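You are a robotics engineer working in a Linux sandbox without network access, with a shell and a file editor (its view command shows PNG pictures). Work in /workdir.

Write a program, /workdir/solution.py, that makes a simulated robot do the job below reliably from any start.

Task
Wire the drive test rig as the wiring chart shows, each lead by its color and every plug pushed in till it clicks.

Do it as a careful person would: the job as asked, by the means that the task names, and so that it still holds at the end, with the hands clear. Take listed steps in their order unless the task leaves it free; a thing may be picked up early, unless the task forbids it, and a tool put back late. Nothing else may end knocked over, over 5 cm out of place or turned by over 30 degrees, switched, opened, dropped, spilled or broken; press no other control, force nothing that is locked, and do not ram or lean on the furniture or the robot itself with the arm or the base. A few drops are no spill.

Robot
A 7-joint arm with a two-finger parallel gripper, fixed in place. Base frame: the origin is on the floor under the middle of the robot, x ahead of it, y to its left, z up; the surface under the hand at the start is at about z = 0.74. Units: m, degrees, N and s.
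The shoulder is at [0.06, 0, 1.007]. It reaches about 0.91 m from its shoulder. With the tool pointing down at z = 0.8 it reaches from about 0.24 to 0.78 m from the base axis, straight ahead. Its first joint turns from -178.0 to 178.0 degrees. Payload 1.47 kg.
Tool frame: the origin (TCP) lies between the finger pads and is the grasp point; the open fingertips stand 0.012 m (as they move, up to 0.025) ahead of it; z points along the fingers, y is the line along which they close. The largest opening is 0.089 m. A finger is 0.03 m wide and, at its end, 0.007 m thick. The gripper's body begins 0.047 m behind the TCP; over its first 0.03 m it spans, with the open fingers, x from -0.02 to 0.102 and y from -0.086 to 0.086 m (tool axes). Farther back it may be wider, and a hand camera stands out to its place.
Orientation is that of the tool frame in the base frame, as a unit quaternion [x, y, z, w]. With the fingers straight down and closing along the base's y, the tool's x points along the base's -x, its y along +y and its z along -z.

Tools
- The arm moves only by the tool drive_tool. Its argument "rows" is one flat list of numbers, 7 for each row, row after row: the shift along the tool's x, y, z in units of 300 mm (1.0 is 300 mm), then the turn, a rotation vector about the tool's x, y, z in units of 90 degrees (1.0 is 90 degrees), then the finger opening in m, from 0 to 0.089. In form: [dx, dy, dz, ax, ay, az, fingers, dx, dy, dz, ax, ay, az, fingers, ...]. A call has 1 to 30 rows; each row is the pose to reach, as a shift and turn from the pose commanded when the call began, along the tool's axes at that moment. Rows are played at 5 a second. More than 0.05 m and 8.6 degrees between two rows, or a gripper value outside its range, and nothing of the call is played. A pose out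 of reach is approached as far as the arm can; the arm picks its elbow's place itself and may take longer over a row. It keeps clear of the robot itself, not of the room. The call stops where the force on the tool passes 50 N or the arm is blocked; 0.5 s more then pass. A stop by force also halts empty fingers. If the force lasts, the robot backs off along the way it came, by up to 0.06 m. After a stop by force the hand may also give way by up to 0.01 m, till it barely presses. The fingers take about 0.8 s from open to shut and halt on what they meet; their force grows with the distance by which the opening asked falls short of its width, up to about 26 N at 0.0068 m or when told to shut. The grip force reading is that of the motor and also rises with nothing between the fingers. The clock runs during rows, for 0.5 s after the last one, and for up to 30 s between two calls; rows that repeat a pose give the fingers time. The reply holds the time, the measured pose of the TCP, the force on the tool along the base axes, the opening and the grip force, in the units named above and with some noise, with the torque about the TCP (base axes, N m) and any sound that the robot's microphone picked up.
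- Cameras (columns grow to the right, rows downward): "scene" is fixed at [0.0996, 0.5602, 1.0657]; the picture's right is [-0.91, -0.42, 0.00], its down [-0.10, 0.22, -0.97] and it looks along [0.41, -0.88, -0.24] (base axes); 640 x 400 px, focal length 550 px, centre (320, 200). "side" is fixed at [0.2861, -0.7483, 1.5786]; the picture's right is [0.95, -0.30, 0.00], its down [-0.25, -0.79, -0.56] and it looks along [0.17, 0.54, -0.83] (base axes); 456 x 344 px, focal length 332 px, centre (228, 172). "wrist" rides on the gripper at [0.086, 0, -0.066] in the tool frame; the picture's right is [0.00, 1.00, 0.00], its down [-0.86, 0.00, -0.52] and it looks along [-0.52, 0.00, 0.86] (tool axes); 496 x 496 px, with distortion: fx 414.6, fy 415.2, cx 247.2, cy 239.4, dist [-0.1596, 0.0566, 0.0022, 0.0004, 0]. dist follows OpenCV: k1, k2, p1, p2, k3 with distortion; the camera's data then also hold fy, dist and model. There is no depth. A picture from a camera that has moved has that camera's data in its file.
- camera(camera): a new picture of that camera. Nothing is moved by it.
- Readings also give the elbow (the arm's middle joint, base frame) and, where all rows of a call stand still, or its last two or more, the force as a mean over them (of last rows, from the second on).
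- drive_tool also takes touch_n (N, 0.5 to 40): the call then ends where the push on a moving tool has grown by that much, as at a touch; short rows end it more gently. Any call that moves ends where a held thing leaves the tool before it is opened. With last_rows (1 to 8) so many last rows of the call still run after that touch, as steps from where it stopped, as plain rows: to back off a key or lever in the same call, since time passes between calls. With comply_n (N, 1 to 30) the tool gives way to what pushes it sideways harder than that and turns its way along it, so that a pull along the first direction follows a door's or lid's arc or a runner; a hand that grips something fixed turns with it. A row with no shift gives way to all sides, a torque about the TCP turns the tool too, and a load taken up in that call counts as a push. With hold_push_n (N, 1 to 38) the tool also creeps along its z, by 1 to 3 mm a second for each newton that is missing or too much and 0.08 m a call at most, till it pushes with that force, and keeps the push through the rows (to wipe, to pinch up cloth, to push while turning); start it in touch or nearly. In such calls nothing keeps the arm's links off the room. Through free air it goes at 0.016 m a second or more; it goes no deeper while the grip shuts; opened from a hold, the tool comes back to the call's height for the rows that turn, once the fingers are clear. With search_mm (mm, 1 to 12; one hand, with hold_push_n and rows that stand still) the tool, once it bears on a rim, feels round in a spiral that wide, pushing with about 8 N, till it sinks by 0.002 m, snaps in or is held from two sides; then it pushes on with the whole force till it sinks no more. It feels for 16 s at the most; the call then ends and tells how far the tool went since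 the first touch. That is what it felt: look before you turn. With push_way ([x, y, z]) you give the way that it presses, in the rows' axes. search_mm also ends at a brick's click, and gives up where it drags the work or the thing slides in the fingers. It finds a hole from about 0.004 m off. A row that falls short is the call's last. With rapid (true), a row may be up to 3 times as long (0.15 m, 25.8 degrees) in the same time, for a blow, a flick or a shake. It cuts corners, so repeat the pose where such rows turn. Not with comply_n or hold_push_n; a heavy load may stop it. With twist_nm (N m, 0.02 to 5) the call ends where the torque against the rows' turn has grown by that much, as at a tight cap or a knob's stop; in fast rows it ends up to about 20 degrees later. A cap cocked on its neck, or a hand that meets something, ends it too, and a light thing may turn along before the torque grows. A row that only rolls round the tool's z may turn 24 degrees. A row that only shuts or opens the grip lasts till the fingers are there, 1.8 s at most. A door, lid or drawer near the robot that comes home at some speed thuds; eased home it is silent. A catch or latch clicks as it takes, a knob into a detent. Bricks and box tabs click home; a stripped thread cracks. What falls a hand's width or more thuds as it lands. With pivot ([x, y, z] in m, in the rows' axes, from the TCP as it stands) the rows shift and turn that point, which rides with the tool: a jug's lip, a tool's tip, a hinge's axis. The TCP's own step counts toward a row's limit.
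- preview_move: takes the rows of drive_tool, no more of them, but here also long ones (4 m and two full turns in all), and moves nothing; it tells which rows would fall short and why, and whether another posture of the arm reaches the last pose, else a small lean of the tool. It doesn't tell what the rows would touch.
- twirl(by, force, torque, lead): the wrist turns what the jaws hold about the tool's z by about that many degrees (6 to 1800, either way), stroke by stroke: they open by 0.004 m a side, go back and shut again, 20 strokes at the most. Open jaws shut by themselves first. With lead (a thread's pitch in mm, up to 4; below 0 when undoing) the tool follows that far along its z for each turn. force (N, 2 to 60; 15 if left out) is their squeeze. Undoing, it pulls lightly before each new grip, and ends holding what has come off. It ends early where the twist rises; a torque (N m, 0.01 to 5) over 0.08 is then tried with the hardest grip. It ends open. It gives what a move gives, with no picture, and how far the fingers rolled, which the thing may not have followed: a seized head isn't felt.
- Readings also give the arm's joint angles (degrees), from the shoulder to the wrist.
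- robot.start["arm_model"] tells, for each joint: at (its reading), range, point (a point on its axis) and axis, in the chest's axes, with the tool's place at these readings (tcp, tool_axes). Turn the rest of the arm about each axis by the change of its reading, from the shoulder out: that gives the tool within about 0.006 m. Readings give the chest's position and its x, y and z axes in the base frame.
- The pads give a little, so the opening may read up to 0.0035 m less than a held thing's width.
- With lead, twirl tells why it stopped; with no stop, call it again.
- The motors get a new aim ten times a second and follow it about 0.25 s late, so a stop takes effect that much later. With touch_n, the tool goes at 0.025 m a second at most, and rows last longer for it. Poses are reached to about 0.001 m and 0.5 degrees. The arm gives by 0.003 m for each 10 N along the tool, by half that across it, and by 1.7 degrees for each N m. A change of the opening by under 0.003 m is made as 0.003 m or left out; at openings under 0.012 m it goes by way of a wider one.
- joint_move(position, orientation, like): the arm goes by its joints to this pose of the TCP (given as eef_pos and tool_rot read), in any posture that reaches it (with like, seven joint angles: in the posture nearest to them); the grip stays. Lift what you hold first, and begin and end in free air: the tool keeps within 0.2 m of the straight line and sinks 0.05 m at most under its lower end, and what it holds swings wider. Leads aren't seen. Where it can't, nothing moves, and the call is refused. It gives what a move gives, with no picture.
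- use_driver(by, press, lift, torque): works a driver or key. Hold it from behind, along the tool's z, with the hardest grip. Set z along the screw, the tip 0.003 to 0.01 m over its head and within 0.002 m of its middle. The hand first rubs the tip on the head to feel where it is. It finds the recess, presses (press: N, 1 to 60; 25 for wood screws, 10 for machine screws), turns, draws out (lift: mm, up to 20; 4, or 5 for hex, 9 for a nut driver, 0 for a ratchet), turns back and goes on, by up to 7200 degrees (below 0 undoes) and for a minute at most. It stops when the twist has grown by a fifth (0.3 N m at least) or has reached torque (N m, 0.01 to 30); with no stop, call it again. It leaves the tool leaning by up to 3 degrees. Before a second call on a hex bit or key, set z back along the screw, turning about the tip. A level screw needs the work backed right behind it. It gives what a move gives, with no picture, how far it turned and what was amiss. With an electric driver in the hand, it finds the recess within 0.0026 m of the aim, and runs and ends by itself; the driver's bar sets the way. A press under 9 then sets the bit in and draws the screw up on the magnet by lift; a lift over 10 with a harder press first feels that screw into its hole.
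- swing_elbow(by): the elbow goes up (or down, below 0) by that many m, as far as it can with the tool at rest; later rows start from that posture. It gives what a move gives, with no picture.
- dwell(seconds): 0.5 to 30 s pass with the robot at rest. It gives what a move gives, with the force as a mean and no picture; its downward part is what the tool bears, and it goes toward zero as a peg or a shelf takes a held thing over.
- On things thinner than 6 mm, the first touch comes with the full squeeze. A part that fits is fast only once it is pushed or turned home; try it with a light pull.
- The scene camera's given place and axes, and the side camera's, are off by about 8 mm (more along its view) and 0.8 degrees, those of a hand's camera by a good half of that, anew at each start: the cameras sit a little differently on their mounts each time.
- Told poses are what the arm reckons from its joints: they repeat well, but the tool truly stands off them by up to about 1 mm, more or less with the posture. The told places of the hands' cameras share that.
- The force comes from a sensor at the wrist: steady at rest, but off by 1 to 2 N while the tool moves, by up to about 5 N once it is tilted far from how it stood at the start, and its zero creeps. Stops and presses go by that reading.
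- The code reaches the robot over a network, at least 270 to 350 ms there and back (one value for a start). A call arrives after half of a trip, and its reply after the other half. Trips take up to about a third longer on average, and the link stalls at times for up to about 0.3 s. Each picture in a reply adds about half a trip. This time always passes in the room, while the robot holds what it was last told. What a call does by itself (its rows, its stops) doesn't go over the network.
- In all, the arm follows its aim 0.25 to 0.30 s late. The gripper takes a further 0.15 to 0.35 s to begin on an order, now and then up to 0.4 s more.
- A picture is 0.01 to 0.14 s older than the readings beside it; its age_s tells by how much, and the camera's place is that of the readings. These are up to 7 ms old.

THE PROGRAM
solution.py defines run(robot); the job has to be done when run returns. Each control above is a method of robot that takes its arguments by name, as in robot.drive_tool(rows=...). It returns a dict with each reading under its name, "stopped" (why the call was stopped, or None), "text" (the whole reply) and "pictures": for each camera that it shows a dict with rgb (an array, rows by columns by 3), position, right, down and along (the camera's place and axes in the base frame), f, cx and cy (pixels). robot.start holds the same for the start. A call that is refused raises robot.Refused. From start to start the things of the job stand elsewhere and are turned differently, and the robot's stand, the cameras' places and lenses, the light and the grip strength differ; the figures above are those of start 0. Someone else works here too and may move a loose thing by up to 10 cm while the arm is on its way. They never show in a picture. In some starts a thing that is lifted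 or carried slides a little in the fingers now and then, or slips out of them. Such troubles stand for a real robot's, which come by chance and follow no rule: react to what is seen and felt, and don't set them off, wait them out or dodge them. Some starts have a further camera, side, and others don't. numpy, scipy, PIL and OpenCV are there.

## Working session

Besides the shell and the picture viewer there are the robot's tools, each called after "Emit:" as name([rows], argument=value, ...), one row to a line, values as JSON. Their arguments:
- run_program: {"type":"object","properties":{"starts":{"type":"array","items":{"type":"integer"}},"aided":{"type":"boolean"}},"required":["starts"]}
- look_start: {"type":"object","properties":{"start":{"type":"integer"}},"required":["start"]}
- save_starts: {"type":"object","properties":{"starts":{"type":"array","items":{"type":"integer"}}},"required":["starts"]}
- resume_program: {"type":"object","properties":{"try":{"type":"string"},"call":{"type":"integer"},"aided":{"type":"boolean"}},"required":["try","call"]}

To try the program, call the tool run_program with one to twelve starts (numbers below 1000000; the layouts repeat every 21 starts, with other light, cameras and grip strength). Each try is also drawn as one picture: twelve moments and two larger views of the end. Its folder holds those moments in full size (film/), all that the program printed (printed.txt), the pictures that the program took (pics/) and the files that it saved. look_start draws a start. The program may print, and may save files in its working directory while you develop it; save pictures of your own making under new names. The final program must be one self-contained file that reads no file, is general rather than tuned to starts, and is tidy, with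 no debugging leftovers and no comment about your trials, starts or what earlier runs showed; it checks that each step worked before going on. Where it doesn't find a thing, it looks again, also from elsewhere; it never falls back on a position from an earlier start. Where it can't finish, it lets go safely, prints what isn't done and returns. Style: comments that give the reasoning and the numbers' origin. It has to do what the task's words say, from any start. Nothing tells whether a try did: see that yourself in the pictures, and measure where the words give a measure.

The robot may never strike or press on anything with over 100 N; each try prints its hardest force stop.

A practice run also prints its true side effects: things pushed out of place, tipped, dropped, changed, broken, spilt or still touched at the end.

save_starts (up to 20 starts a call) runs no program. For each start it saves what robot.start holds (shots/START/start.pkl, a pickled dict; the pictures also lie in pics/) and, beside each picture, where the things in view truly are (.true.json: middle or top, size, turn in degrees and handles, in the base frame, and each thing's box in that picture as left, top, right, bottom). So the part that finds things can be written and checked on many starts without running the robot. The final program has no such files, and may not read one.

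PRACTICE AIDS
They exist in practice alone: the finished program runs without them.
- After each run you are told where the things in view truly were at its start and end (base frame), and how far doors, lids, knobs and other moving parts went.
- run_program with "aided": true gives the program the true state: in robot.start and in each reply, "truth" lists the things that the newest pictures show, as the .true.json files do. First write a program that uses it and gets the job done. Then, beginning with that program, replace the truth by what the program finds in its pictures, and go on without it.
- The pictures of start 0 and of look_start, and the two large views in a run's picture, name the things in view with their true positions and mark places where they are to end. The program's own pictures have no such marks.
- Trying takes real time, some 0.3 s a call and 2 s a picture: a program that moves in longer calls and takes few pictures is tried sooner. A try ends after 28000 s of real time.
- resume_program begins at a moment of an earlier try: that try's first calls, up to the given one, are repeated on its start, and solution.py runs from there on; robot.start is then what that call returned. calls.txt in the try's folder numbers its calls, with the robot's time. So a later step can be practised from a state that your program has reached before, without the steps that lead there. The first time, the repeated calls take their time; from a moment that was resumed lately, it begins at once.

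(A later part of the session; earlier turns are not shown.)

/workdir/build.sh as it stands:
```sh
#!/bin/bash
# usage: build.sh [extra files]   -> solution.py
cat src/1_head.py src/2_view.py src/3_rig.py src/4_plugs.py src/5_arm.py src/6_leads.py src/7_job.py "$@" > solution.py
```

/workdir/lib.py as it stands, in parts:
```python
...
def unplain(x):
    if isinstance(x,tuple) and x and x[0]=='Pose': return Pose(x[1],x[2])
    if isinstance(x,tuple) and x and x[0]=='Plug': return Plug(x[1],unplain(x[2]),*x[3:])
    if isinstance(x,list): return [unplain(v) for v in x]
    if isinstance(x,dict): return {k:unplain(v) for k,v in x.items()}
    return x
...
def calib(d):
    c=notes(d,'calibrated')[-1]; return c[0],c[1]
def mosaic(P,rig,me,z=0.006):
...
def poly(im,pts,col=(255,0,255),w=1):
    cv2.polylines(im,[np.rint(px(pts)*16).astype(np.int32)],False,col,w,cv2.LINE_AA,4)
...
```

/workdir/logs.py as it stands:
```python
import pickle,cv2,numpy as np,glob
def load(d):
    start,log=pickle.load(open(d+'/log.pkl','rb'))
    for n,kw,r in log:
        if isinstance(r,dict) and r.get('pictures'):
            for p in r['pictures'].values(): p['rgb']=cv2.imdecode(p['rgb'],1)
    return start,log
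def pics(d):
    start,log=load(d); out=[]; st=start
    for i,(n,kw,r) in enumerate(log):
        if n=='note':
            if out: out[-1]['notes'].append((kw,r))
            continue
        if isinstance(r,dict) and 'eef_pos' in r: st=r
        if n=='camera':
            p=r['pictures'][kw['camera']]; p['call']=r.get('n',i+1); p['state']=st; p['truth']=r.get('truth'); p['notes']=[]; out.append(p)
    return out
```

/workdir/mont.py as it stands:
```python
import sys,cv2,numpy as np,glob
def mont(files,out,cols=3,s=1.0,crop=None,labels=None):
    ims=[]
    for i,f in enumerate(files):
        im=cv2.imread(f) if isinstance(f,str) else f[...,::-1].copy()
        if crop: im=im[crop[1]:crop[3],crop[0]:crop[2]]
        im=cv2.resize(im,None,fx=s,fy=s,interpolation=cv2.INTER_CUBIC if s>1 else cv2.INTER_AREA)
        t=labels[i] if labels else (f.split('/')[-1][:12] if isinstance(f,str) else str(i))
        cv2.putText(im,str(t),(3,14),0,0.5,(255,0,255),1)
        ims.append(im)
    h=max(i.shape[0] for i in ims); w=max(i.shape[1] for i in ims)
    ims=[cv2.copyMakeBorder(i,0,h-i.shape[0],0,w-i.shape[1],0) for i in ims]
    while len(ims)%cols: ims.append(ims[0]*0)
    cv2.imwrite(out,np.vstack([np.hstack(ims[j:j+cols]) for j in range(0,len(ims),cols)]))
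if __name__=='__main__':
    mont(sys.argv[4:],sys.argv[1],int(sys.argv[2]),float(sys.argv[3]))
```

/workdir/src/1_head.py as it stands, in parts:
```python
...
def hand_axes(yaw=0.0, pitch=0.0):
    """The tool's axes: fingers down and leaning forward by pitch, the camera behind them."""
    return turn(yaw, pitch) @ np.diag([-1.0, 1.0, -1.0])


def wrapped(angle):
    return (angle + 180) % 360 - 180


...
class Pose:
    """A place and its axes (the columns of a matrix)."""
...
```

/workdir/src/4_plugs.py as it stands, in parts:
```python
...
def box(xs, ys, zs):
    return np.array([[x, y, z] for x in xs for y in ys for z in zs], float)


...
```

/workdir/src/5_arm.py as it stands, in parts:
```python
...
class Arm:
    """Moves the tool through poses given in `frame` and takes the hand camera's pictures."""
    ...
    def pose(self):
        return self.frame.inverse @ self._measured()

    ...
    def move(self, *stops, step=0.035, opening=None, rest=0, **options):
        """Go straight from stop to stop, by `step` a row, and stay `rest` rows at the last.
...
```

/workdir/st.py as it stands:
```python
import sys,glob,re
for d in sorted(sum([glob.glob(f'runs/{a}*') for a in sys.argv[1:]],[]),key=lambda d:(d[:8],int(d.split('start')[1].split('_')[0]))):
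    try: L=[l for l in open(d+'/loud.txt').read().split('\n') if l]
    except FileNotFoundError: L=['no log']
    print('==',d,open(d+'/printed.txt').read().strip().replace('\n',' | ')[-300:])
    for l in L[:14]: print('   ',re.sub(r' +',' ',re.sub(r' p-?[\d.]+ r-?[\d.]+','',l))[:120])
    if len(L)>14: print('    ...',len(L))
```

Emit:
run_program(starts=[0,1,3,4,5,8,9,12])

```text
start 0: the program ran to its end; ended at 1150 s after 617 calls; force stops 0; side effects: none; picture: runs/012_start0/film.png
truly, at the start (base frame, m): red lead middle [0.282, 0.014, 0.743]; red plug middle [0.377, 0.033, 0.747], turned -93.0 degrees; red plug middle [0.375, -0.015, 0.746], turned -93.0 degrees; black lead middle [0.397, 0.023, 0.743]; black plug middle [0.496, 0.001, 0.746], turned -117.0 degrees; black plug middle [0.475, -0.042, 0.746], turned -117.0 degrees; orange lead middle [0.349, -0.193, 0.743]; orange plug middle [0.449, -0.114, 0.746], turned -65.0 degrees; orange plug middle [0.475, -0.157, 0.746], turned -64.0 degrees; white lead middle [0.363, -0.204, 0.745]; white plug middle [0.458, -0.21, 0.747], turned -110.0 degrees; white plug middle [0.444, -0.257, 0.746], turned -109.0 degrees; blue lead middle [0.338, -0.394, 0.743]; blue plug middle [0.435, -0.326, 0.746], turned -67.0 degrees; blue plug middle [0.454, -0.37, 0.746], turned -67.0 degrees; yellow lead middle [0.399, -0.478, 0.743]
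truly, at the end (base frame, m): red lead middle [0.455, 0.067, 0.766]; red plug middle [0.546, 0.103, 0.782], turned -90.0 degrees; red plug middle [0.546, 0.031, 0.782], turned -90.0 degrees; black lead middle [0.439, -0.01, 0.754]; black plug middle [0.547, -0.009, 0.782], turned -90.0 degrees; black plug middle [0.515, -0.066, 0.746], turned -106.0 degrees; orange lead middle [0.428, -0.218, 0.744]; orange plug middle [0.5, -0.102, 0.746], turned -44.0 degrees; orange plug middle [0.513, -0.14, 0.746], turned -30.0 degrees; white lead middle [0.456, -0.217, 0.764]; white plug middle [0.546, -0.188, 0.782], turned -90.0 degrees; white plug middle [0.547, -0.249, 0.782], turned -90.0 degrees; blue lead middle [0.445, -0.249, 0.764]; blue plug middle [0.549, -0.148, 0.782], turned -90.0 degrees; blue plug middle [0.549, -0.351, 0.782], turned -90.0 degrees; yellow lead middle [0.458, -0.444, 0.764]
not seated: {'POWER HUB 2', 'CONTROLLER PWR', 'MOTOR DRIVER PWR'}
wall 1093 cpu 231 calls 617

start 1: the program ran to its end; ended at 1028 s after 594 calls; force stops 0; side effects: none; picture: runs/012_start1/film.png
truly, at the start (base frame, m): red lead middle [0.514, 0.431, 0.743]; red plug middle [0.61, 0.421, 0.746], turned -110.0 degrees; red plug middle [0.594, 0.376, 0.746], turned -110.0 degrees; black lead middle [0.471, 0.341, 0.743]; black plug middle [0.571, 0.326, 0.746], turned -112.0 degrees; black plug middle [0.553, 0.282, 0.746], turned -112.0 degrees; orange lead middle [0.421, 0.173, 0.742]; orange plug middle [0.543, 0.216, 0.746], turned -81.0 degrees; orange plug middle [0.55, 0.168, 0.746], turned -81.0 degrees; white lead middle [0.456, 0.072, 0.743]; white plug middle [0.552, 0.08, 0.746], turned -99.0 degrees; white plug middle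 [0.544, 0.033, 0.746], turned -99.0 degrees; blue lead middle [0.469, -0.058, 0.743]; blue plug middle [0.581, -0.021, 0.746], turned -83.0 degrees; blue plug middle [0.586, -0.069, 0.746], turned -83.0 degrees; yellow lead middle [0.491, -0.15, 0.743]
truly, at the end (base frame, m): red lead middle [0.547, 0.396, 0.754]; red plug middle [0.646, 0.403, 0.782], turned -90.0 degrees; red plug middle [0.628, 0.359, 0.746], turned -96.0 degrees; black lead middle [0.552, 0.241, 0.764]; black plug middle [0.646, 0.291, 0.782], turned -90.0 degrees; black plug middle [0.647, 0.192, 0.782], turned -90.0 degrees; orange lead middle [0.54, 0.12, 0.76]; orange plug middle [0.646, 0.251, 0.781], turned -90.0 degrees; orange plug middle [0.647, -0.011, 0.782], turned -90.0 degrees; white lead middle [0.556, 0.082, 0.763]; white plug middle [0.646, 0.112, 0.782], turned -90.0 degrees; white plug middle [0.646, 0.051, 0.782], turned -90.0 degrees; blue lead middle [0.546, 0.051, 0.762]; blue plug middle [0.648, 0.152, 0.782], turned -90.0 degrees; blue plug middle [0.649, -0.051, 0.782], turned -90.0 degrees; yellow lead middle [0.557, -0.144, 0.764]
not seated: {'POWER HUB IN', 'MOTOR B IN'}
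wall 983 cpu 164 calls 594

start 3: the program ran to its end; ended at 994 s after 549 calls; force stops 0; side effects: none; picture: runs/012_start3/film.png
truly, at the start (base frame, m): red lead middle [0.395, 0.52, 0.743]; red plug middle [0.483, 0.559, 0.746], turned -81.0 degrees; red plug middle [0.491, 0.512, 0.746], turned -81.0 degrees; black lead middle [0.347, 0.387, 0.743]; black plug middle [0.445, 0.411, 0.746], turned -90.0 degrees; black plug middle [0.445, 0.363, 0.746], turned -90.0 degrees; orange lead middle [0.385, 0.344, 0.749]; orange plug middle [0.507, 0.355, 0.747], turned -91.0 degrees; orange plug middle [0.506, 0.307, 0.746], turned -92.0 degrees; white lead middle [0.413, 0.22, 0.743]; white plug middle [0.507, 0.199, 0.746], turned -117.0 degrees; white plug middle [0.485, 0.156, 0.746], turned -117.0 degrees; blue lead middle [0.374, 0.061, 0.743]; blue plug middle [0.492, 0.071, 0.746], turned -97.0 degrees; blue plug middle [0.486, 0.023, 0.746], turned -97.0 degrees; yellow lead middle [0.327, -0.01, 0.743]
truly, at the end (base frame, m): red lead middle [0.455, 0.467, 0.765]; red plug middle [0.546, 0.503, 0.782], turned -90.0 degrees; red plug middle [0.546, 0.431, 0.782], turned -90.0 degrees; black lead middle [0.438, 0.392, 0.753]; black plug middle [0.547, 0.391, 0.782], turned -90.0 degrees; black plug middle [0.508, 0.327, 0.746], turned -112.0 degrees; orange lead middle [0.442, 0.226, 0.766]; orange plug middle [0.547, 0.351, 0.782], turned -90.0 degrees; orange plug middle [0.547, 0.089, 0.782], turned -90.0 degrees; white lead middle [0.456, 0.181, 0.763]; white plug middle [0.546, 0.212, 0.782], turned -90.0 degrees; white plug middle [0.546, 0.151, 0.782], turned -90.0 degrees; blue lead middle [0.446, 0.151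, 0.762]; blue plug middle [0.548, 0.252, 0.782], turned -90.0 degrees; blue plug middle [0.548, 0.049, 0.782], turned -90.0 degrees; yellow lead middle [0.457, -0.044, 0.764]
not seated: {'CONTROLLER PWR'}
wall 1061 cpu 171 calls 549

start 4: the program ran to its end; ended at 946 s after 551 calls; force stops 0; side effects: none; picture: runs/012_start4/film.png
truly, at the start (base frame, m): red lead middle [0.699, 0.015, 0.743]; red plug middle [0.766, -0.054, 0.746], turned -150.0 degrees; red plug middle [0.725, -0.077, 0.746], turned -150.0 degrees; black lead middle [0.603, -0.047, 0.743]; black plug middle [0.654, -0.134, 0.746], turned -163.0 degrees; black plug middle [0.609, -0.148, 0.746], turned -163.0 degrees; orange lead middle [0.481, -0.167, 0.742]; orange plug middle [0.594, -0.228, 0.746], turned -129.0 degrees; orange plug middle [0.564, -0.265, 0.746], turned -129.0 degrees; white lead middle [0.425, -0.237, 0.743]; white plug middle [0.501, -0.296, 0.746], turned -142.0 degrees; white plug middle [0.464, -0.325, 0.746], turned -142.0 degrees; blue lead middle [0.361, -0.277, 0.743]; blue plug middle [0.42, -0.379, 0.746], turned -162.0 degrees; blue plug middle [0.375, -0.394, 0.746], turned -162.0 degrees; yellow lead middle [0.317, -0.423, 0.743]
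truly, at the end (base frame, m): red lead middle [0.687, -0.098, 0.767]; red plug middle [0.777, -0.137, 0.783], turned -135.0 degrees; red plug middle [0.727, -0.188, 0.782], turned -135.0 degrees; black lead middle [0.597, -0.184, 0.762]; black plug middle [0.698, -0.216, 0.782], turned -135.0 degrees; black plug middle [0.628, -0.286, 0.782], turned -135.0 degrees; orange lead middle [0.502, -0.262, 0.762]; orange plug middle [0.67, -0.245, 0.782], turned -135.0 degrees; orange plug middle [0.484, -0.429, 0.782], turned -136.0 degrees; white lead middle [0.486, -0.3, 0.763]; white plug middle [0.572, -0.342, 0.782], turned -135.0 degrees; white plug middle [0.528, -0.386, 0.782], turned -135.0 degrees; blue lead middle [0.457, -0.314, 0.764]; blue plug middle [0.601, -0.315, 0.782], turned -135.0 degrees; blue plug middle [0.458, -0.459, 0.782], turned -135.0 degrees; yellow lead middle [0.301, -0.468, 0.753]
not seated: {'MOTOR DRIVER A'}
wall 966 cpu 148 calls 551

start 5: the program ran to its end; ended at 1129 s after 637 calls; force stops 0; side effects: none; picture: runs/012_start5/film.png
truly, at the start (base frame, m): red lead middle [0.405, 0.546, 0.743]; red plug middle [0.501, 0.558, 0.746], turned -97.0 degrees; red plug middle [0.495, 0.511, 0.746], turned -97.0 degrees; black lead middle [0.461, 0.475, 0.743]; black plug middle [0.559, 0.508, 0.746], turned -100.0 degrees; black plug middle [0.551, 0.46, 0.746], turned -100.0 degrees; orange lead middle [0.433, 0.364, 0.742]; orange plug middle [0.556, 0.406, 0.746], turned -77.0 degrees; orange plug middle [0.56, 0.358, 0.746], turned -81.0 degrees; white lead middle [0.46, 0.296, 0.743]; white plug middle [0.551, 0.303, 0.746], turned -104.0 degrees; white plug middle [0.552, 0.254, 0.746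], turned -103.0 degrees; blue lead middle [0.402, 0.126, 0.743]; blue plug middle [0.519, 0.141, 0.746], turned -94.0 degrees; blue plug middle [0.516, 0.094, 0.746], turned -94.0 degrees; yellow lead middle [0.425, 0.031, 0.743]
truly, at the end (base frame, m): red lead middle [0.505, 0.517, 0.767]; red plug middle [0.596, 0.553, 0.782], turned -90.0 degrees; red plug middle [0.596, 0.481, 0.783], turned -90.0 degrees; black lead middle [0.507, 0.375, 0.766]; black plug middle [0.597, 0.441, 0.782], turned -90.0 degrees; black plug middle [0.596, 0.342, 0.782], turned -90.0 degrees; orange lead middle [0.49, 0.27, 0.761]; orange plug middle [0.597, 0.401, 0.782], turned -90.0 degrees; orange plug middle [0.597, 0.139, 0.782], turned -90.0 degrees; white lead middle [0.493, 0.222, 0.754]; white plug middle [0.561, 0.298, 0.746], turned -62.0 degrees; white plug middle [0.596, 0.201, 0.782], turned -90.0 degrees; blue lead middle [0.495, 0.201, 0.762]; blue plug middle [0.598, 0.302, 0.782], turned -90.0 degrees; blue plug middle [0.598, 0.099, 0.782], turned -90.0 degrees; yellow lead middle [0.507, 0.007, 0.764]
not seated: {'CONTROLLER SENS', 'MOTOR DRIVER B'}
wall 1132 cpu 196 calls 637

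start 8: the program ran to its end; ended at 1064 s after 571 calls; force stops 0; side effects: none; picture: runs/012_start8/film.png
truly, at the start (base frame, m): red lead middle [0.38, 0.349, 0.743]; red plug middle [0.472, 0.378, 0.746], turned -87.0 degrees; red plug middle [0.474, 0.33, 0.746], turned -87.0 degrees; black lead middle [0.455, 0.449, 0.743]; black plug middle [0.556, 0.441, 0.746], turned -108.0 degrees; black plug middle [0.541, 0.395, 0.746], turned -108.0 degrees; orange lead middle [0.382, 0.274, 0.742]; orange plug middle [0.509, 0.293, 0.746], turned -92.0 degrees; orange plug middle [0.508, 0.245, 0.746], turned -92.0 degrees; white lead middle [0.466, 0.203, 0.743]; white plug middle [0.562, 0.201, 0.746], turned -105.0 degrees; white plug middle [0.549, 0.155, 0.746], turned -105.0 degrees; blue lead middle [0.415, 0.011, 0.745]; blue plug middle [0.5, 0.091, 0.746], turned -61.0 degrees; blue plug middle [0.523, 0.049, 0.746], turned -61.0 degrees; yellow lead middle [0.349, -0.022, 0.743]
truly, at the end (base frame, m): red lead middle [0.506, 0.467, 0.763]; red plug middle [0.596, 0.503, 0.782], turned -90.0 degrees; red plug middle [0.596, 0.431, 0.781], turned -90.0 degrees; black lead middle [0.502, 0.342, 0.765]; black plug middle [0.596, 0.391, 0.782], turned -90.0 degrees; black plug middle [0.597, 0.292, 0.782], turned -90.0 degrees; orange lead middle [0.491, 0.22, 0.76]; orange plug middle [0.597, 0.351, 0.782], turned -90.0 degrees; orange plug middle [0.597, 0.089, 0.782], turned -90.0 degrees; white lead middle [0.506, 0.181, 0.763]; white plug middle [0.596, 0.212, 0.782], turned -90.0 degrees; white plug middle [0.596, 0.151, 0.782], turned -90.0 degrees; blue lead middle [0.496, 0.146, 0.767]; blue plug middle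 [0.598, 0.252, 0.782], turned -90.0 degrees; blue plug middle [0.598, 0.049, 0.782], turned -90.0 degrees; yellow lead middle [0.509, -0.058, 0.766]
not seated: set()
wall 1078 cpu 150 calls 571

start 9: the program ran to its end; ended at 1750 s after 953 calls; force stops 0; side effects: none; picture: runs/012_start9/film.png
truly, at the start (base frame, m): red lead middle [0.383, 0.42, 0.743]; red plug middle [0.479, 0.432, 0.746], turned -97.0 degrees; red plug middle [0.473, 0.385, 0.746], turned -98.0 degrees; black lead middle [0.358, 0.269, 0.743]; black plug middle [0.445, 0.321, 0.746], turned -73.0 degrees; black plug middle [0.459, 0.275, 0.746], turned -73.0 degrees; orange lead middle [0.362, 0.15, 0.742]; orange plug middle [0.49, 0.188, 0.746], turned -83.0 degrees; orange plug middle [0.484, 0.147, 0.746], turned -79.0 degrees; white lead middle [0.407, 0.084, 0.743]; white plug middle [0.499, 0.082, 0.746], turned -108.0 degrees; white plug middle [0.494, 0.037, 0.746], turned -107.0 degrees; blue lead middle [0.332, -0.036, 0.743]; blue plug middle [0.445, -0.004, 0.746], turned -86.0 degrees; blue plug middle [0.449, -0.052, 0.746], turned -86.0 degrees; yellow lead middle [0.371, -0.125, 0.743]
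truly, at the end (base frame, m): red lead middle [0.44, 0.335, 0.754]; red plug middle [0.496, 0.413, 0.746], turned -58.0 degrees; red plug middle [0.546, 0.331, 0.782], turned -90.0 degrees; black lead middle [0.452, 0.241, 0.762]; black plug middle [0.546, 0.291, 0.781], turned -90.0 degrees; black plug middle [0.547, 0.192, 0.782], turned -90.0 degrees; orange lead middle [0.455, 0.14, 0.767]; orange plug middle [0.547, 0.251, 0.782], turned -90.0 degrees; orange plug middle [0.544, -0.01, 0.782], turned -91.0 degrees; white lead middle [0.451, 0.062, 0.752]; white plug middle [0.537, 0.087, 0.746], turned -91.0 degrees; white plug middle [0.546, 0.051, 0.781], turned -90.0 degrees; blue lead middle [0.445, 0.051, 0.762]; blue plug middle [0.548, 0.152, 0.782], turned -90.0 degrees; blue plug middle [0.548, -0.051, 0.782], turned -90.0 degrees; yellow lead middle [0.492, -0.122, 0.817]
not seated: {'BATTERY OUT', 'CONTROLLER SENS', 'POWER HUB 1'}
wall 1761 cpu 262 calls 953

start 12: the program ran to its end; ended at 1150 s after 640 calls; force stops 0; side effects: none; picture: runs/012_start12/film.png
truly, at the start (base frame, m): red lead middle [0.377, 0.339, 0.743]; red plug middle [0.443, 0.412, 0.746], turned -55.0 degrees; red plug middle [0.466, 0.369, 0.746], turned -55.0 degrees; black lead middle [0.349, 0.362, 0.745]; black plug middle [0.442, 0.306, 0.747], turned -131.0 degrees; black plug middle [0.385, 0.269, 0.748], turned -140.0 degrees; orange lead middle [0.382, 0.26, 0.743]; orange plug middle [0.509, 0.235, 0.746], turned -112.0 degrees; orange plug middle [0.49, 0.191, 0.746], turned -115.0 degrees; white lead middle [0.347, 0.042, 0.744]; white plug middle [0.431, 0.092, 0.746], turned -71.0 degrees; white plug middle [0.439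, 0.049, 0.746], turned -71.0 degrees; blue lead middle [0.37, -0.02, 0.744]; blue plug middle [0.483, -0.009, 0.746], turned -101.0 degrees; blue plug middle [0.487, -0.058, 0.746], turned -95.0 degrees; yellow lead middle [0.344, -0.154, 0.744]
truly, at the end (base frame, m): red lead middle [0.455, 0.367, 0.765]; red plug middle [0.547, 0.403, 0.782], turned -90.0 degrees; red plug middle [0.547, 0.331, 0.782], turned -90.0 degrees; black lead middle [0.451, 0.242, 0.767]; black plug middle [0.547, 0.291, 0.782], turned -90.0 degrees; black plug middle [0.546, 0.192, 0.782], turned -90.0 degrees; orange lead middle [0.403, 0.148, 0.753]; orange plug middle [0.547, 0.251, 0.782], turned -90.0 degrees; orange plug middle [0.466, -0.01, 0.746], turned -123.0 degrees; white lead middle [0.455, 0.075, 0.766]; white plug middle [0.546, 0.112, 0.782], turned -89.0 degrees; white plug middle [0.546, 0.051, 0.782], turned -90.0 degrees; blue lead middle [0.44, 0.005, 0.758]; blue plug middle [0.538, -0.023, 0.749], turned -129.0 degrees; blue plug middle [0.548, -0.051, 0.782], turned -91.0 degrees; yellow lead middle [0.458, -0.144, 0.763]
not seated: {'CONTROLLER DATA', 'MOTOR DRIVER PWR'}
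wall 1228 cpu 209 calls 640
```

```bash
cd /workdir && python3 st.py 012
```

```text
== runs/012_start0 not seated: {'POWER HUB 2', 'CONTROLLER PWR', 'MOTOR DRIVER PWR'} | wall 1093 cpu 231 calls 617
    #42 ASIDE black<[ -65.4 -102. 6.5] y-30.0>0.88 <[ -70. -102. 6.5] y-9.0>
    #195 TROUBLE there was no room for the fingers
    #212 TROUBLE there was no room for the fingers
    #229 TROUBLE there was no room for the fingers
    #246 TROUBLE there was no room for the fingers
    #263 TROUBLE there was no room for the fingers
    #280 TROUBLE there was no room for the fingers
    #331 TROUBLE there was no room for the fingers
    #348 TROUBLE there was no room for the fingers
    #365 TROUBLE there was no room for the fingers
    #382 TROUBLE there was no room for the fingers
    #570 TROUBLE something lay in the fingers' way
== runs/012_start1 not seated: {'POWER HUB IN', 'MOTOR B IN'} | wall 983 cpu 164 calls 594
    #332 TROUBLE there was no room for the fingers
    #349 TROUBLE there was no room for the fingers
    #366 TROUBLE there was no room for the fingers
    #383 TROUBLE there was no room for the fingers
    #400 TROUBLE there was no room for the fingers
    #512 TROUBLE there was no room for the fingers
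    #529 TROUBLE there was no room for the fingers
    #546 TROUBLE there was no room for the fingers
    #563 TROUBLE there was no room for the fingers
    #580 TROUBLE there was no room for the fingers
== runs/012_start3 not seated: {'CONTROLLER PWR'} | wall 1061 cpu 171 calls 549
    #275 TROUBLE there was no room for the fingers
    #292 TROUBLE there was no room for the fingers
    #309 TROUBLE there was no room for the fingers
    #326 TROUBLE there was no room for the fingers
    #343 TROUBLE there was no room for the fingers
== runs/012_start4 not seated: {'MOTOR DRIVER A'} | wall 966 cpu 148 calls 551
    #273 SLID [ 0.0005 0.0002 0.0027 0. -4.263 0. ]
    #278 BLOCKED BATTERY OUT 0 0
    #337 TROUBLE there was no room for the fingers
    #354 TROUBLE there was no room for the fingers
    #371 TROUBLE there was no room for the fingers
    #388 TROUBLE there was no room for the fingers
    #405 TROUBLE there was no room for the fingers
== runs/012_start5 not seated: {'CONTROLLER SENS', 'MOTOR DRIVER B'} | wall 1132 cpu 196 calls 637
    #77 TROUBLE there was no room for the fingers
    #94 TROUBLE there was no room for the fingers
    #111 TROUBLE there was no room for the fingers
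    #128 TROUBLE there was no room for the fingers
    #145 TROUBLE there was no room for the fingers
    #370 BLOCKED BATTERY OUT 0 0
    #375 BLOCKED BATTERY OUT 0 2.500
    #380 BLOCKED BATTERY OUT 0 -2.500
    #385 BLOCKED BATTERY OUT 0 5
    #390 BLOCKED BATTERY OUT 0 -5
    #395 BLOCKED BATTERY OUT 2 0
    #432 BLOCKED POWER HUB IN 0 0
    #495 SLID [ 0.0025 0.0006 -0.0008 -0. 2.3156 0. ]
    #555 TROUBLE there was no room for the fingers
    ... 18
== runs/012_start8 not seated: set() | wall 1078 cpu 150 calls 571
    #42 ASIDE black<[-54.6 -62.9 6.5] y-20.0>0.90 <[-70. 47.1 6.5] y14.3>
    #398 ASIDE green<[ -45.9 -506.5 6.5] y-20.0>0.88 <[-120. -476.5 6.5] y-1.4>
    #421 ASIDE yellow<[-167.7 -544.3 6.5] y-0.0>0.85 <[ -95. -604.3 6.5] y-6.9>
== runs/012_start9 not seated: {'BATTERY OUT', 'CONTROLLER SENS', 'POWER HUB 1'} | wall 1761 cpu 262 calls 953
    #147 SLID [ 0.002 -0.0028 -0.0016 -0. -0.1769 -0. ]
    #180 SLID [-0.0011 -0.0023 0.0029 0. -8.4014 0. ]
    #185 BLOCKED POWER HUB IN 0 0
    #190 BLOCKED POWER HUB IN 0 2.500
    #195 BLOCKED POWER HUB IN 0 -2.500
    #201 BLOCKED POWER HUB IN 0 5
    #206 BLOCKED POWER HUB IN 0 -5
    #211 BLOCKED POWER HUB IN 2 0
    #216 BLOCKED POWER HUB IN -2 0
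    #216 TROUBLE the plug did not go in
    #282 BLOCKED BATTERY OUT 0 0
    #286 BLOCKED BATTERY OUT 0 2.500
    #292 BLOCKED BATTERY OUT 0 -2.500
    #297 BLOCKED BATTERY OUT 0 5
    ... 70
== runs/012_start12 not seated: {'CONTROLLER DATA', 'MOTOR DRIVER PWR'} | wall 1228 cpu 209 calls 640
    #42 ASIDE orange<[ -69.3 -211.1 6.5] y-20.0>0.90 <[-120. -241.1 6.5] y-20.0>
    #227 TROUBLE there was no room for the fingers
    #244 TROUBLE there was no room for the fingers
    #261 TROUBLE there was no room for the fingers
    #278 TROUBLE there was no room for the fingers
    #295 TROUBLE there was no room for the fingers
    #349 TROUBLE the lead caught on something
    #375 TROUBLE the lead caught on something
    #401 TROUBLE the lead caught on something
    #427 TROUBLE the lead caught on something
```

```bash
cd /workdir && cat >> lib.py <<'E'
def stocks(d):
    """[(call, four pictures, plugs, notes that follow)]"""
    start,log=load(d); out=[]; st=start; P=[]; n=0
    for name,kw,r in log:
        if name=='note':
            if kw=='stock': out.append(dict(call=n,pics=P[-4:],plugs=unplain(r)[0],notes=[]))
            elif out: out[-1]['notes'].append((kw,unplain(r)))
            continue
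        if isinstance(r,dict):
            n=r['n']
            if 'eef_pos' in r: st=r
            if name=='camera':
                p=r['pictures'][kw['camera']]; p['call']=n; p['state']=st; P.append(p)
    return out
E
cat > t_seq.py <<'E'
# usage: t_seq.py run:start:call_from:call_to:s_centre ...   (one row each)
from lib import *
import sys
rows=[];N=6
for a in sys.argv[1:]:
    run,s,c0,c1,sc=a.split(':'); d=f'runs/{run}_start{s}'; rig,me=calib(d); sc=int(sc)
    S=[x for x in stocks(d) if int(c0)<=x['call']<=int(c1)][:N]; row=[]
    for x in S:
        im=mosaic(x['pics'],rig,me,0.01)
        for p in x['plugs']:
            if not p.socket: poly(im,p.pose(box((-.013,.013),(-.0085,.0085),(0,))[[0,1,3,2,0]]),(255,0,255))
        l=int(np.clip(130+sc-160,0,im.shape[1]-320)); im=im[20:340,l:l+320].copy()
        act=[(k,v) for k,v in x['notes'] if k.split()[0] in('connect','ASIDE','TUG')]
        cv2.putText(im,f"{s} #{x['call']} "+(' '.join([act[0][0][:3],act[0][1][0] if isinstance(act[0][1][0],str) else act[0][1][0].colour]) if act else ''),(3,312),0,0.45,(255,255,0),1)
        row.append(im)
    rows.append(row)
W=max(map(len,rows))
cv2.imwrite('v/a.png',np.vstack([np.hstack(r+[0*r[0]]*(W-len(r))) for r in rows])[...,::-1])
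E
python3 t_seq.py 012:0:100:200:200 012:1:270:335:50 012:3:215:275:150 012:4:280:337:540 012:5:20:77:300
```

```text
(no output)
```

View /workdir/v/a.png

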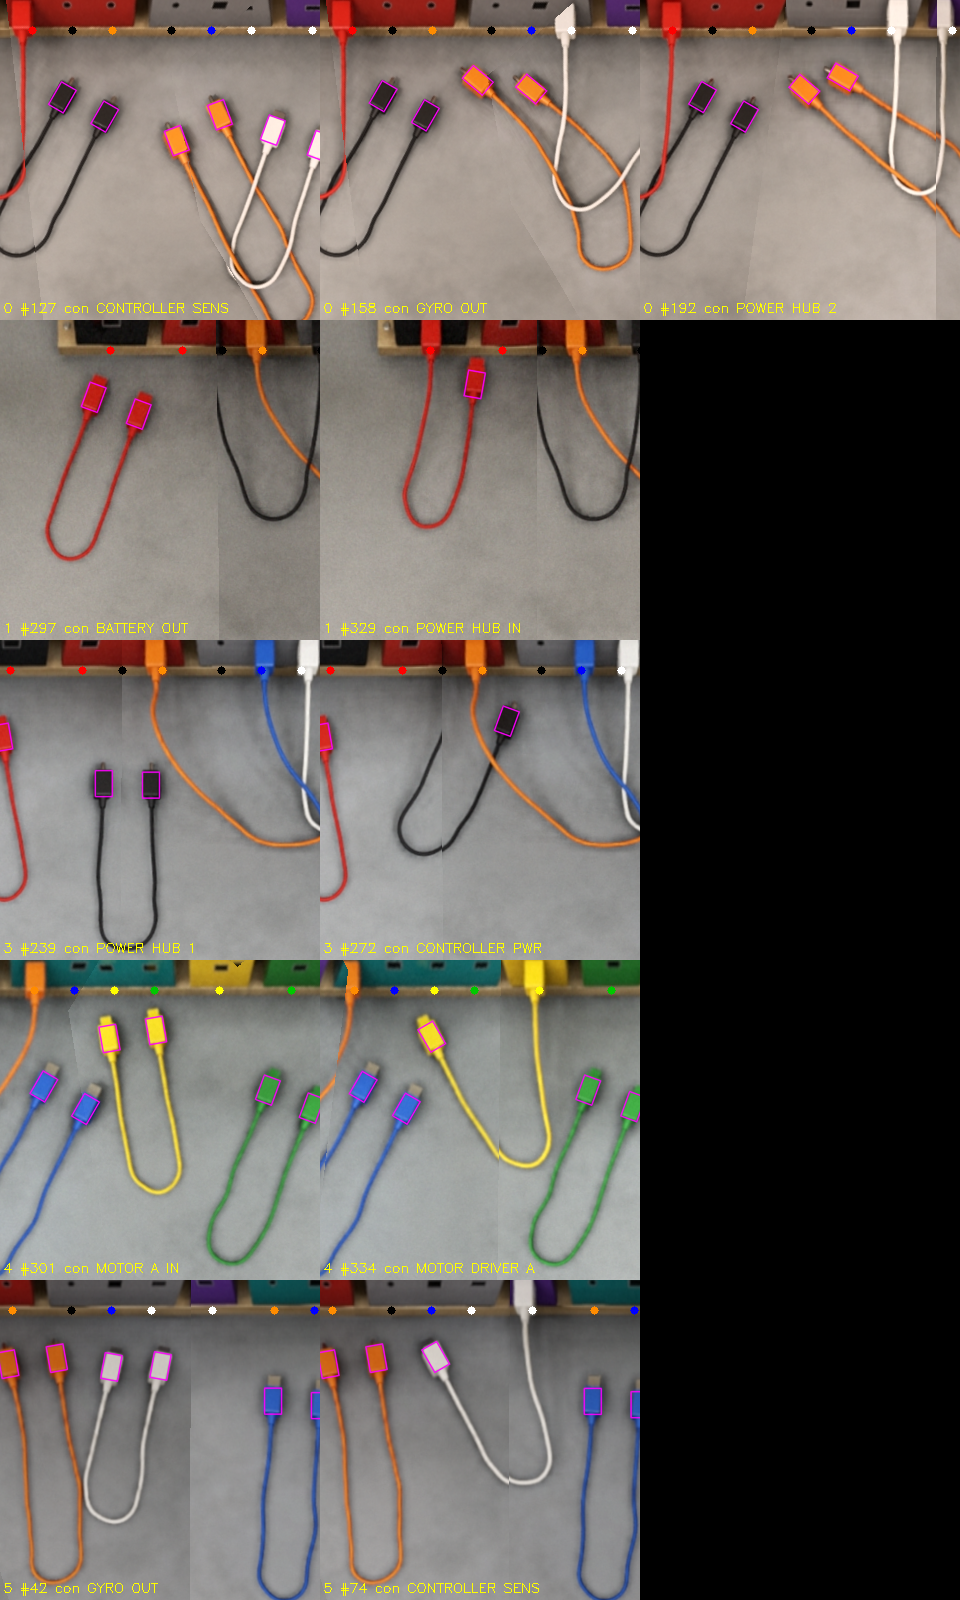

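```bash
cd /workdir && cat > src/exp.py <<'E'

def run(robot):
    arm = Arm(robot)
    cam = robot.start['pictures']['scene']
    c, along = np.array(cam['position']), np.array(cam['along'])
    at = c + 0.42 * along; at[2] = c[2] - 0.16
    yaw = np.degrees(np.arctan2(*(c - at)[1::-1]))
    out = []
    for dy, op in ((180, 0.026), (180, 0.034), (90, 0.026)):
        y = wrapped(yaw + dy)
        arm.move(Pose(at, hand_axes(y)), opening=op, rest=3)
        p = robot.camera(camera='scene')
        print(y, arm.reply['text'][:100])
E
./build.sh src/exp.py src/dev_tail.py
```

```text
(no output)
```

Emit:
run_program(starts=[0])

```text
start 0: the program ran to its end; ended at 11 s after 6 calls; force stops 0; side effects: none; picture: runs/013_start0/film.png
truly, at the start (base frame, m): red lead middle [0.282, 0.014, 0.743]; red plug middle [0.377, 0.033, 0.747], turned -93.0 degrees; red plug middle [0.375, -0.015, 0.746], turned -93.0 degrees; black lead middle [0.397, 0.023, 0.743]; black plug middle [0.496, 0.001, 0.746], turned -117.0 degrees; black plug middle [0.475, -0.042, 0.746], turned -117.0 degrees; orange lead middle [0.349, -0.193, 0.743]; orange plug middle [0.449, -0.114, 0.746], turned -65.0 degrees; orange plug middle [0.475, -0.157, 0.746], turned -64.0 degrees; white lead middle [0.363, -0.204, 0.745]; white plug middle [0.458, -0.21, 0.747], turned -110.0 degrees; white plug middle [0.444, -0.257, 0.746], turned -109.0 degrees; blue lead middle [0.338, -0.394, 0.743]; blue plug middle [0.435, -0.326, 0.746], turned -67.0 degrees; blue plug middle [0.454, -0.37, 0.746], turned -67.0 degrees; yellow lead middle [0.399, -0.478, 0.743]
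truly, at the end (base frame, m): red lead middle [0.282, 0.014, 0.743]; red plug middle [0.377, 0.033, 0.747], turned -93.0 degrees; red plug middle [0.375, -0.015, 0.746], turned -93.0 degrees; black lead middle [0.397, 0.023, 0.743]; black plug middle [0.496, 0.001, 0.746], turned -117.0 degrees; black plug middle [0.475, -0.042, 0.746], turned -117.0 degrees; orange lead middle [0.349, -0.193, 0.743]; orange plug middle [0.449, -0.114, 0.746], turned -65.0 degrees; orange plug middle [0.475, -0.157, 0.746], turned -64.0 degrees; white lead middle [0.363, -0.204, 0.745]; white plug middle [0.458, -0.21, 0.747], turned -110.0 degrees; white plug middle [0.444, -0.257, 0.746], turned -109.0 degrees; blue lead middle [0.338, -0.394, 0.743]; blue plug middle [0.435, -0.326, 0.746], turned -67.0 degrees; blue plug middle [0.454, -0.37, 0.746], turned -67.0 degrees; yellow lead middle [0.399, -0.478, 0.743]
-65.20796798722552 time_s: 3.3
eef_pos: [0.2704, 0.1897, 0.9053]
tool_rot: [0.54, 0.842, -0.001, 0.0]
ft_force: [0.3, 0
-65.20796798722552 time_s: 6.0
eef_pos: [0.2704, 0.1896, 0.9052]
tool_rot: [0.54, 0.842, -0.001, 0.0]
ft_force: [0.1, 0
-155.20796798722552 time_s: 10.5
eef_pos: [0.2705, 0.19, 0.9056]
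tool_rot: [0.976, 0.216, -0.001, -0.001]
ft_force: [-0.
wall 7 cpu 1 calls 6
```

```bash
cd /workdir && ls && ls src runs | head -150 && wc -l src/*.py && cat build.sh && cat src/exp.py
```

```text
all21.pkl
base.py
base2.py
build.sh
cal0.pkl
cal1.py
cal2.py
cal3.py
cal4.py
cam.py
film.py
kin.py
lib.py
logs.py
main.py
mont.py
pics
runs
shots
solution.py
src
src_v1
st.py
start0
t_all.py
t_col.py
t_cov.py
t_held.py
t_loc.py
t_mos.py
t_plan.py
t_plan2.py
t_plug.py
t_rig.py
t_seq.py
t_trace.py
v
runs:
003_start0
004_start0
005_start0
006_start0
007_start0
008_start11
008_start12
008_start19
008_start4
008_start5
008_start8
009_start0
009_start4
009_start5
009_start8
010_start1
010_start10
010_start13
010_start14
010_start15
010_start16
010_start17
010_start2
010_start3
010_start6
010_start7
010_start9
011_start0
011_start11
011_start12
011_start18
011_start19
011_start20
011_start4
011_start5
011_start8
012_start0
012_start1
012_start12
012_start3
012_start4
012_start5
012_start8
012_start9
013_start0

src:
1_head.py
2_view.py
3_rig.py
4_plugs.py
5_arm.py
6_leads.py
7_job.py
dev_tail.py
exp.py
  135 src/1_head.py
   59 src/2_view.py
  121 src/3_rig.py
  231 src/4_plugs.py
  199 src/5_arm.py
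  250 src/6_leads.py
  326 src/7_job.py
   55 src/dev_tail.py
   13 src/exp.py
 1389 total
#!/bin/bash
# usage: build.sh [extra files]   -> solution.py
cat src/1_head.py src/2_view.py src/3_rig.py src/4_plugs.py src/5_arm.py src/6_leads.py src/7_job.py "$@" > solution.py

def run(robot):
    arm = Arm(robot)
    cam = robot.start['pictures']['scene']
    c, along = np.array(cam['position']), np.array(cam['along'])
    at = c + 0.42 * along; at[2] = c[2] - 0.16
    yaw = np.degrees(np.arctan2(*(c - at)[1::-1]))
    out = []
    for dy, op in ((180, 0.026), (180, 0.034), (90, 0.026)):
        y = wrapped(yaw + dy)
        arm.move(Pose(at, hand_axes(y)), opening=op, rest=3)
        p = robot.camera(camera='scene')
        print(y, arm.reply['text'][:100])
```

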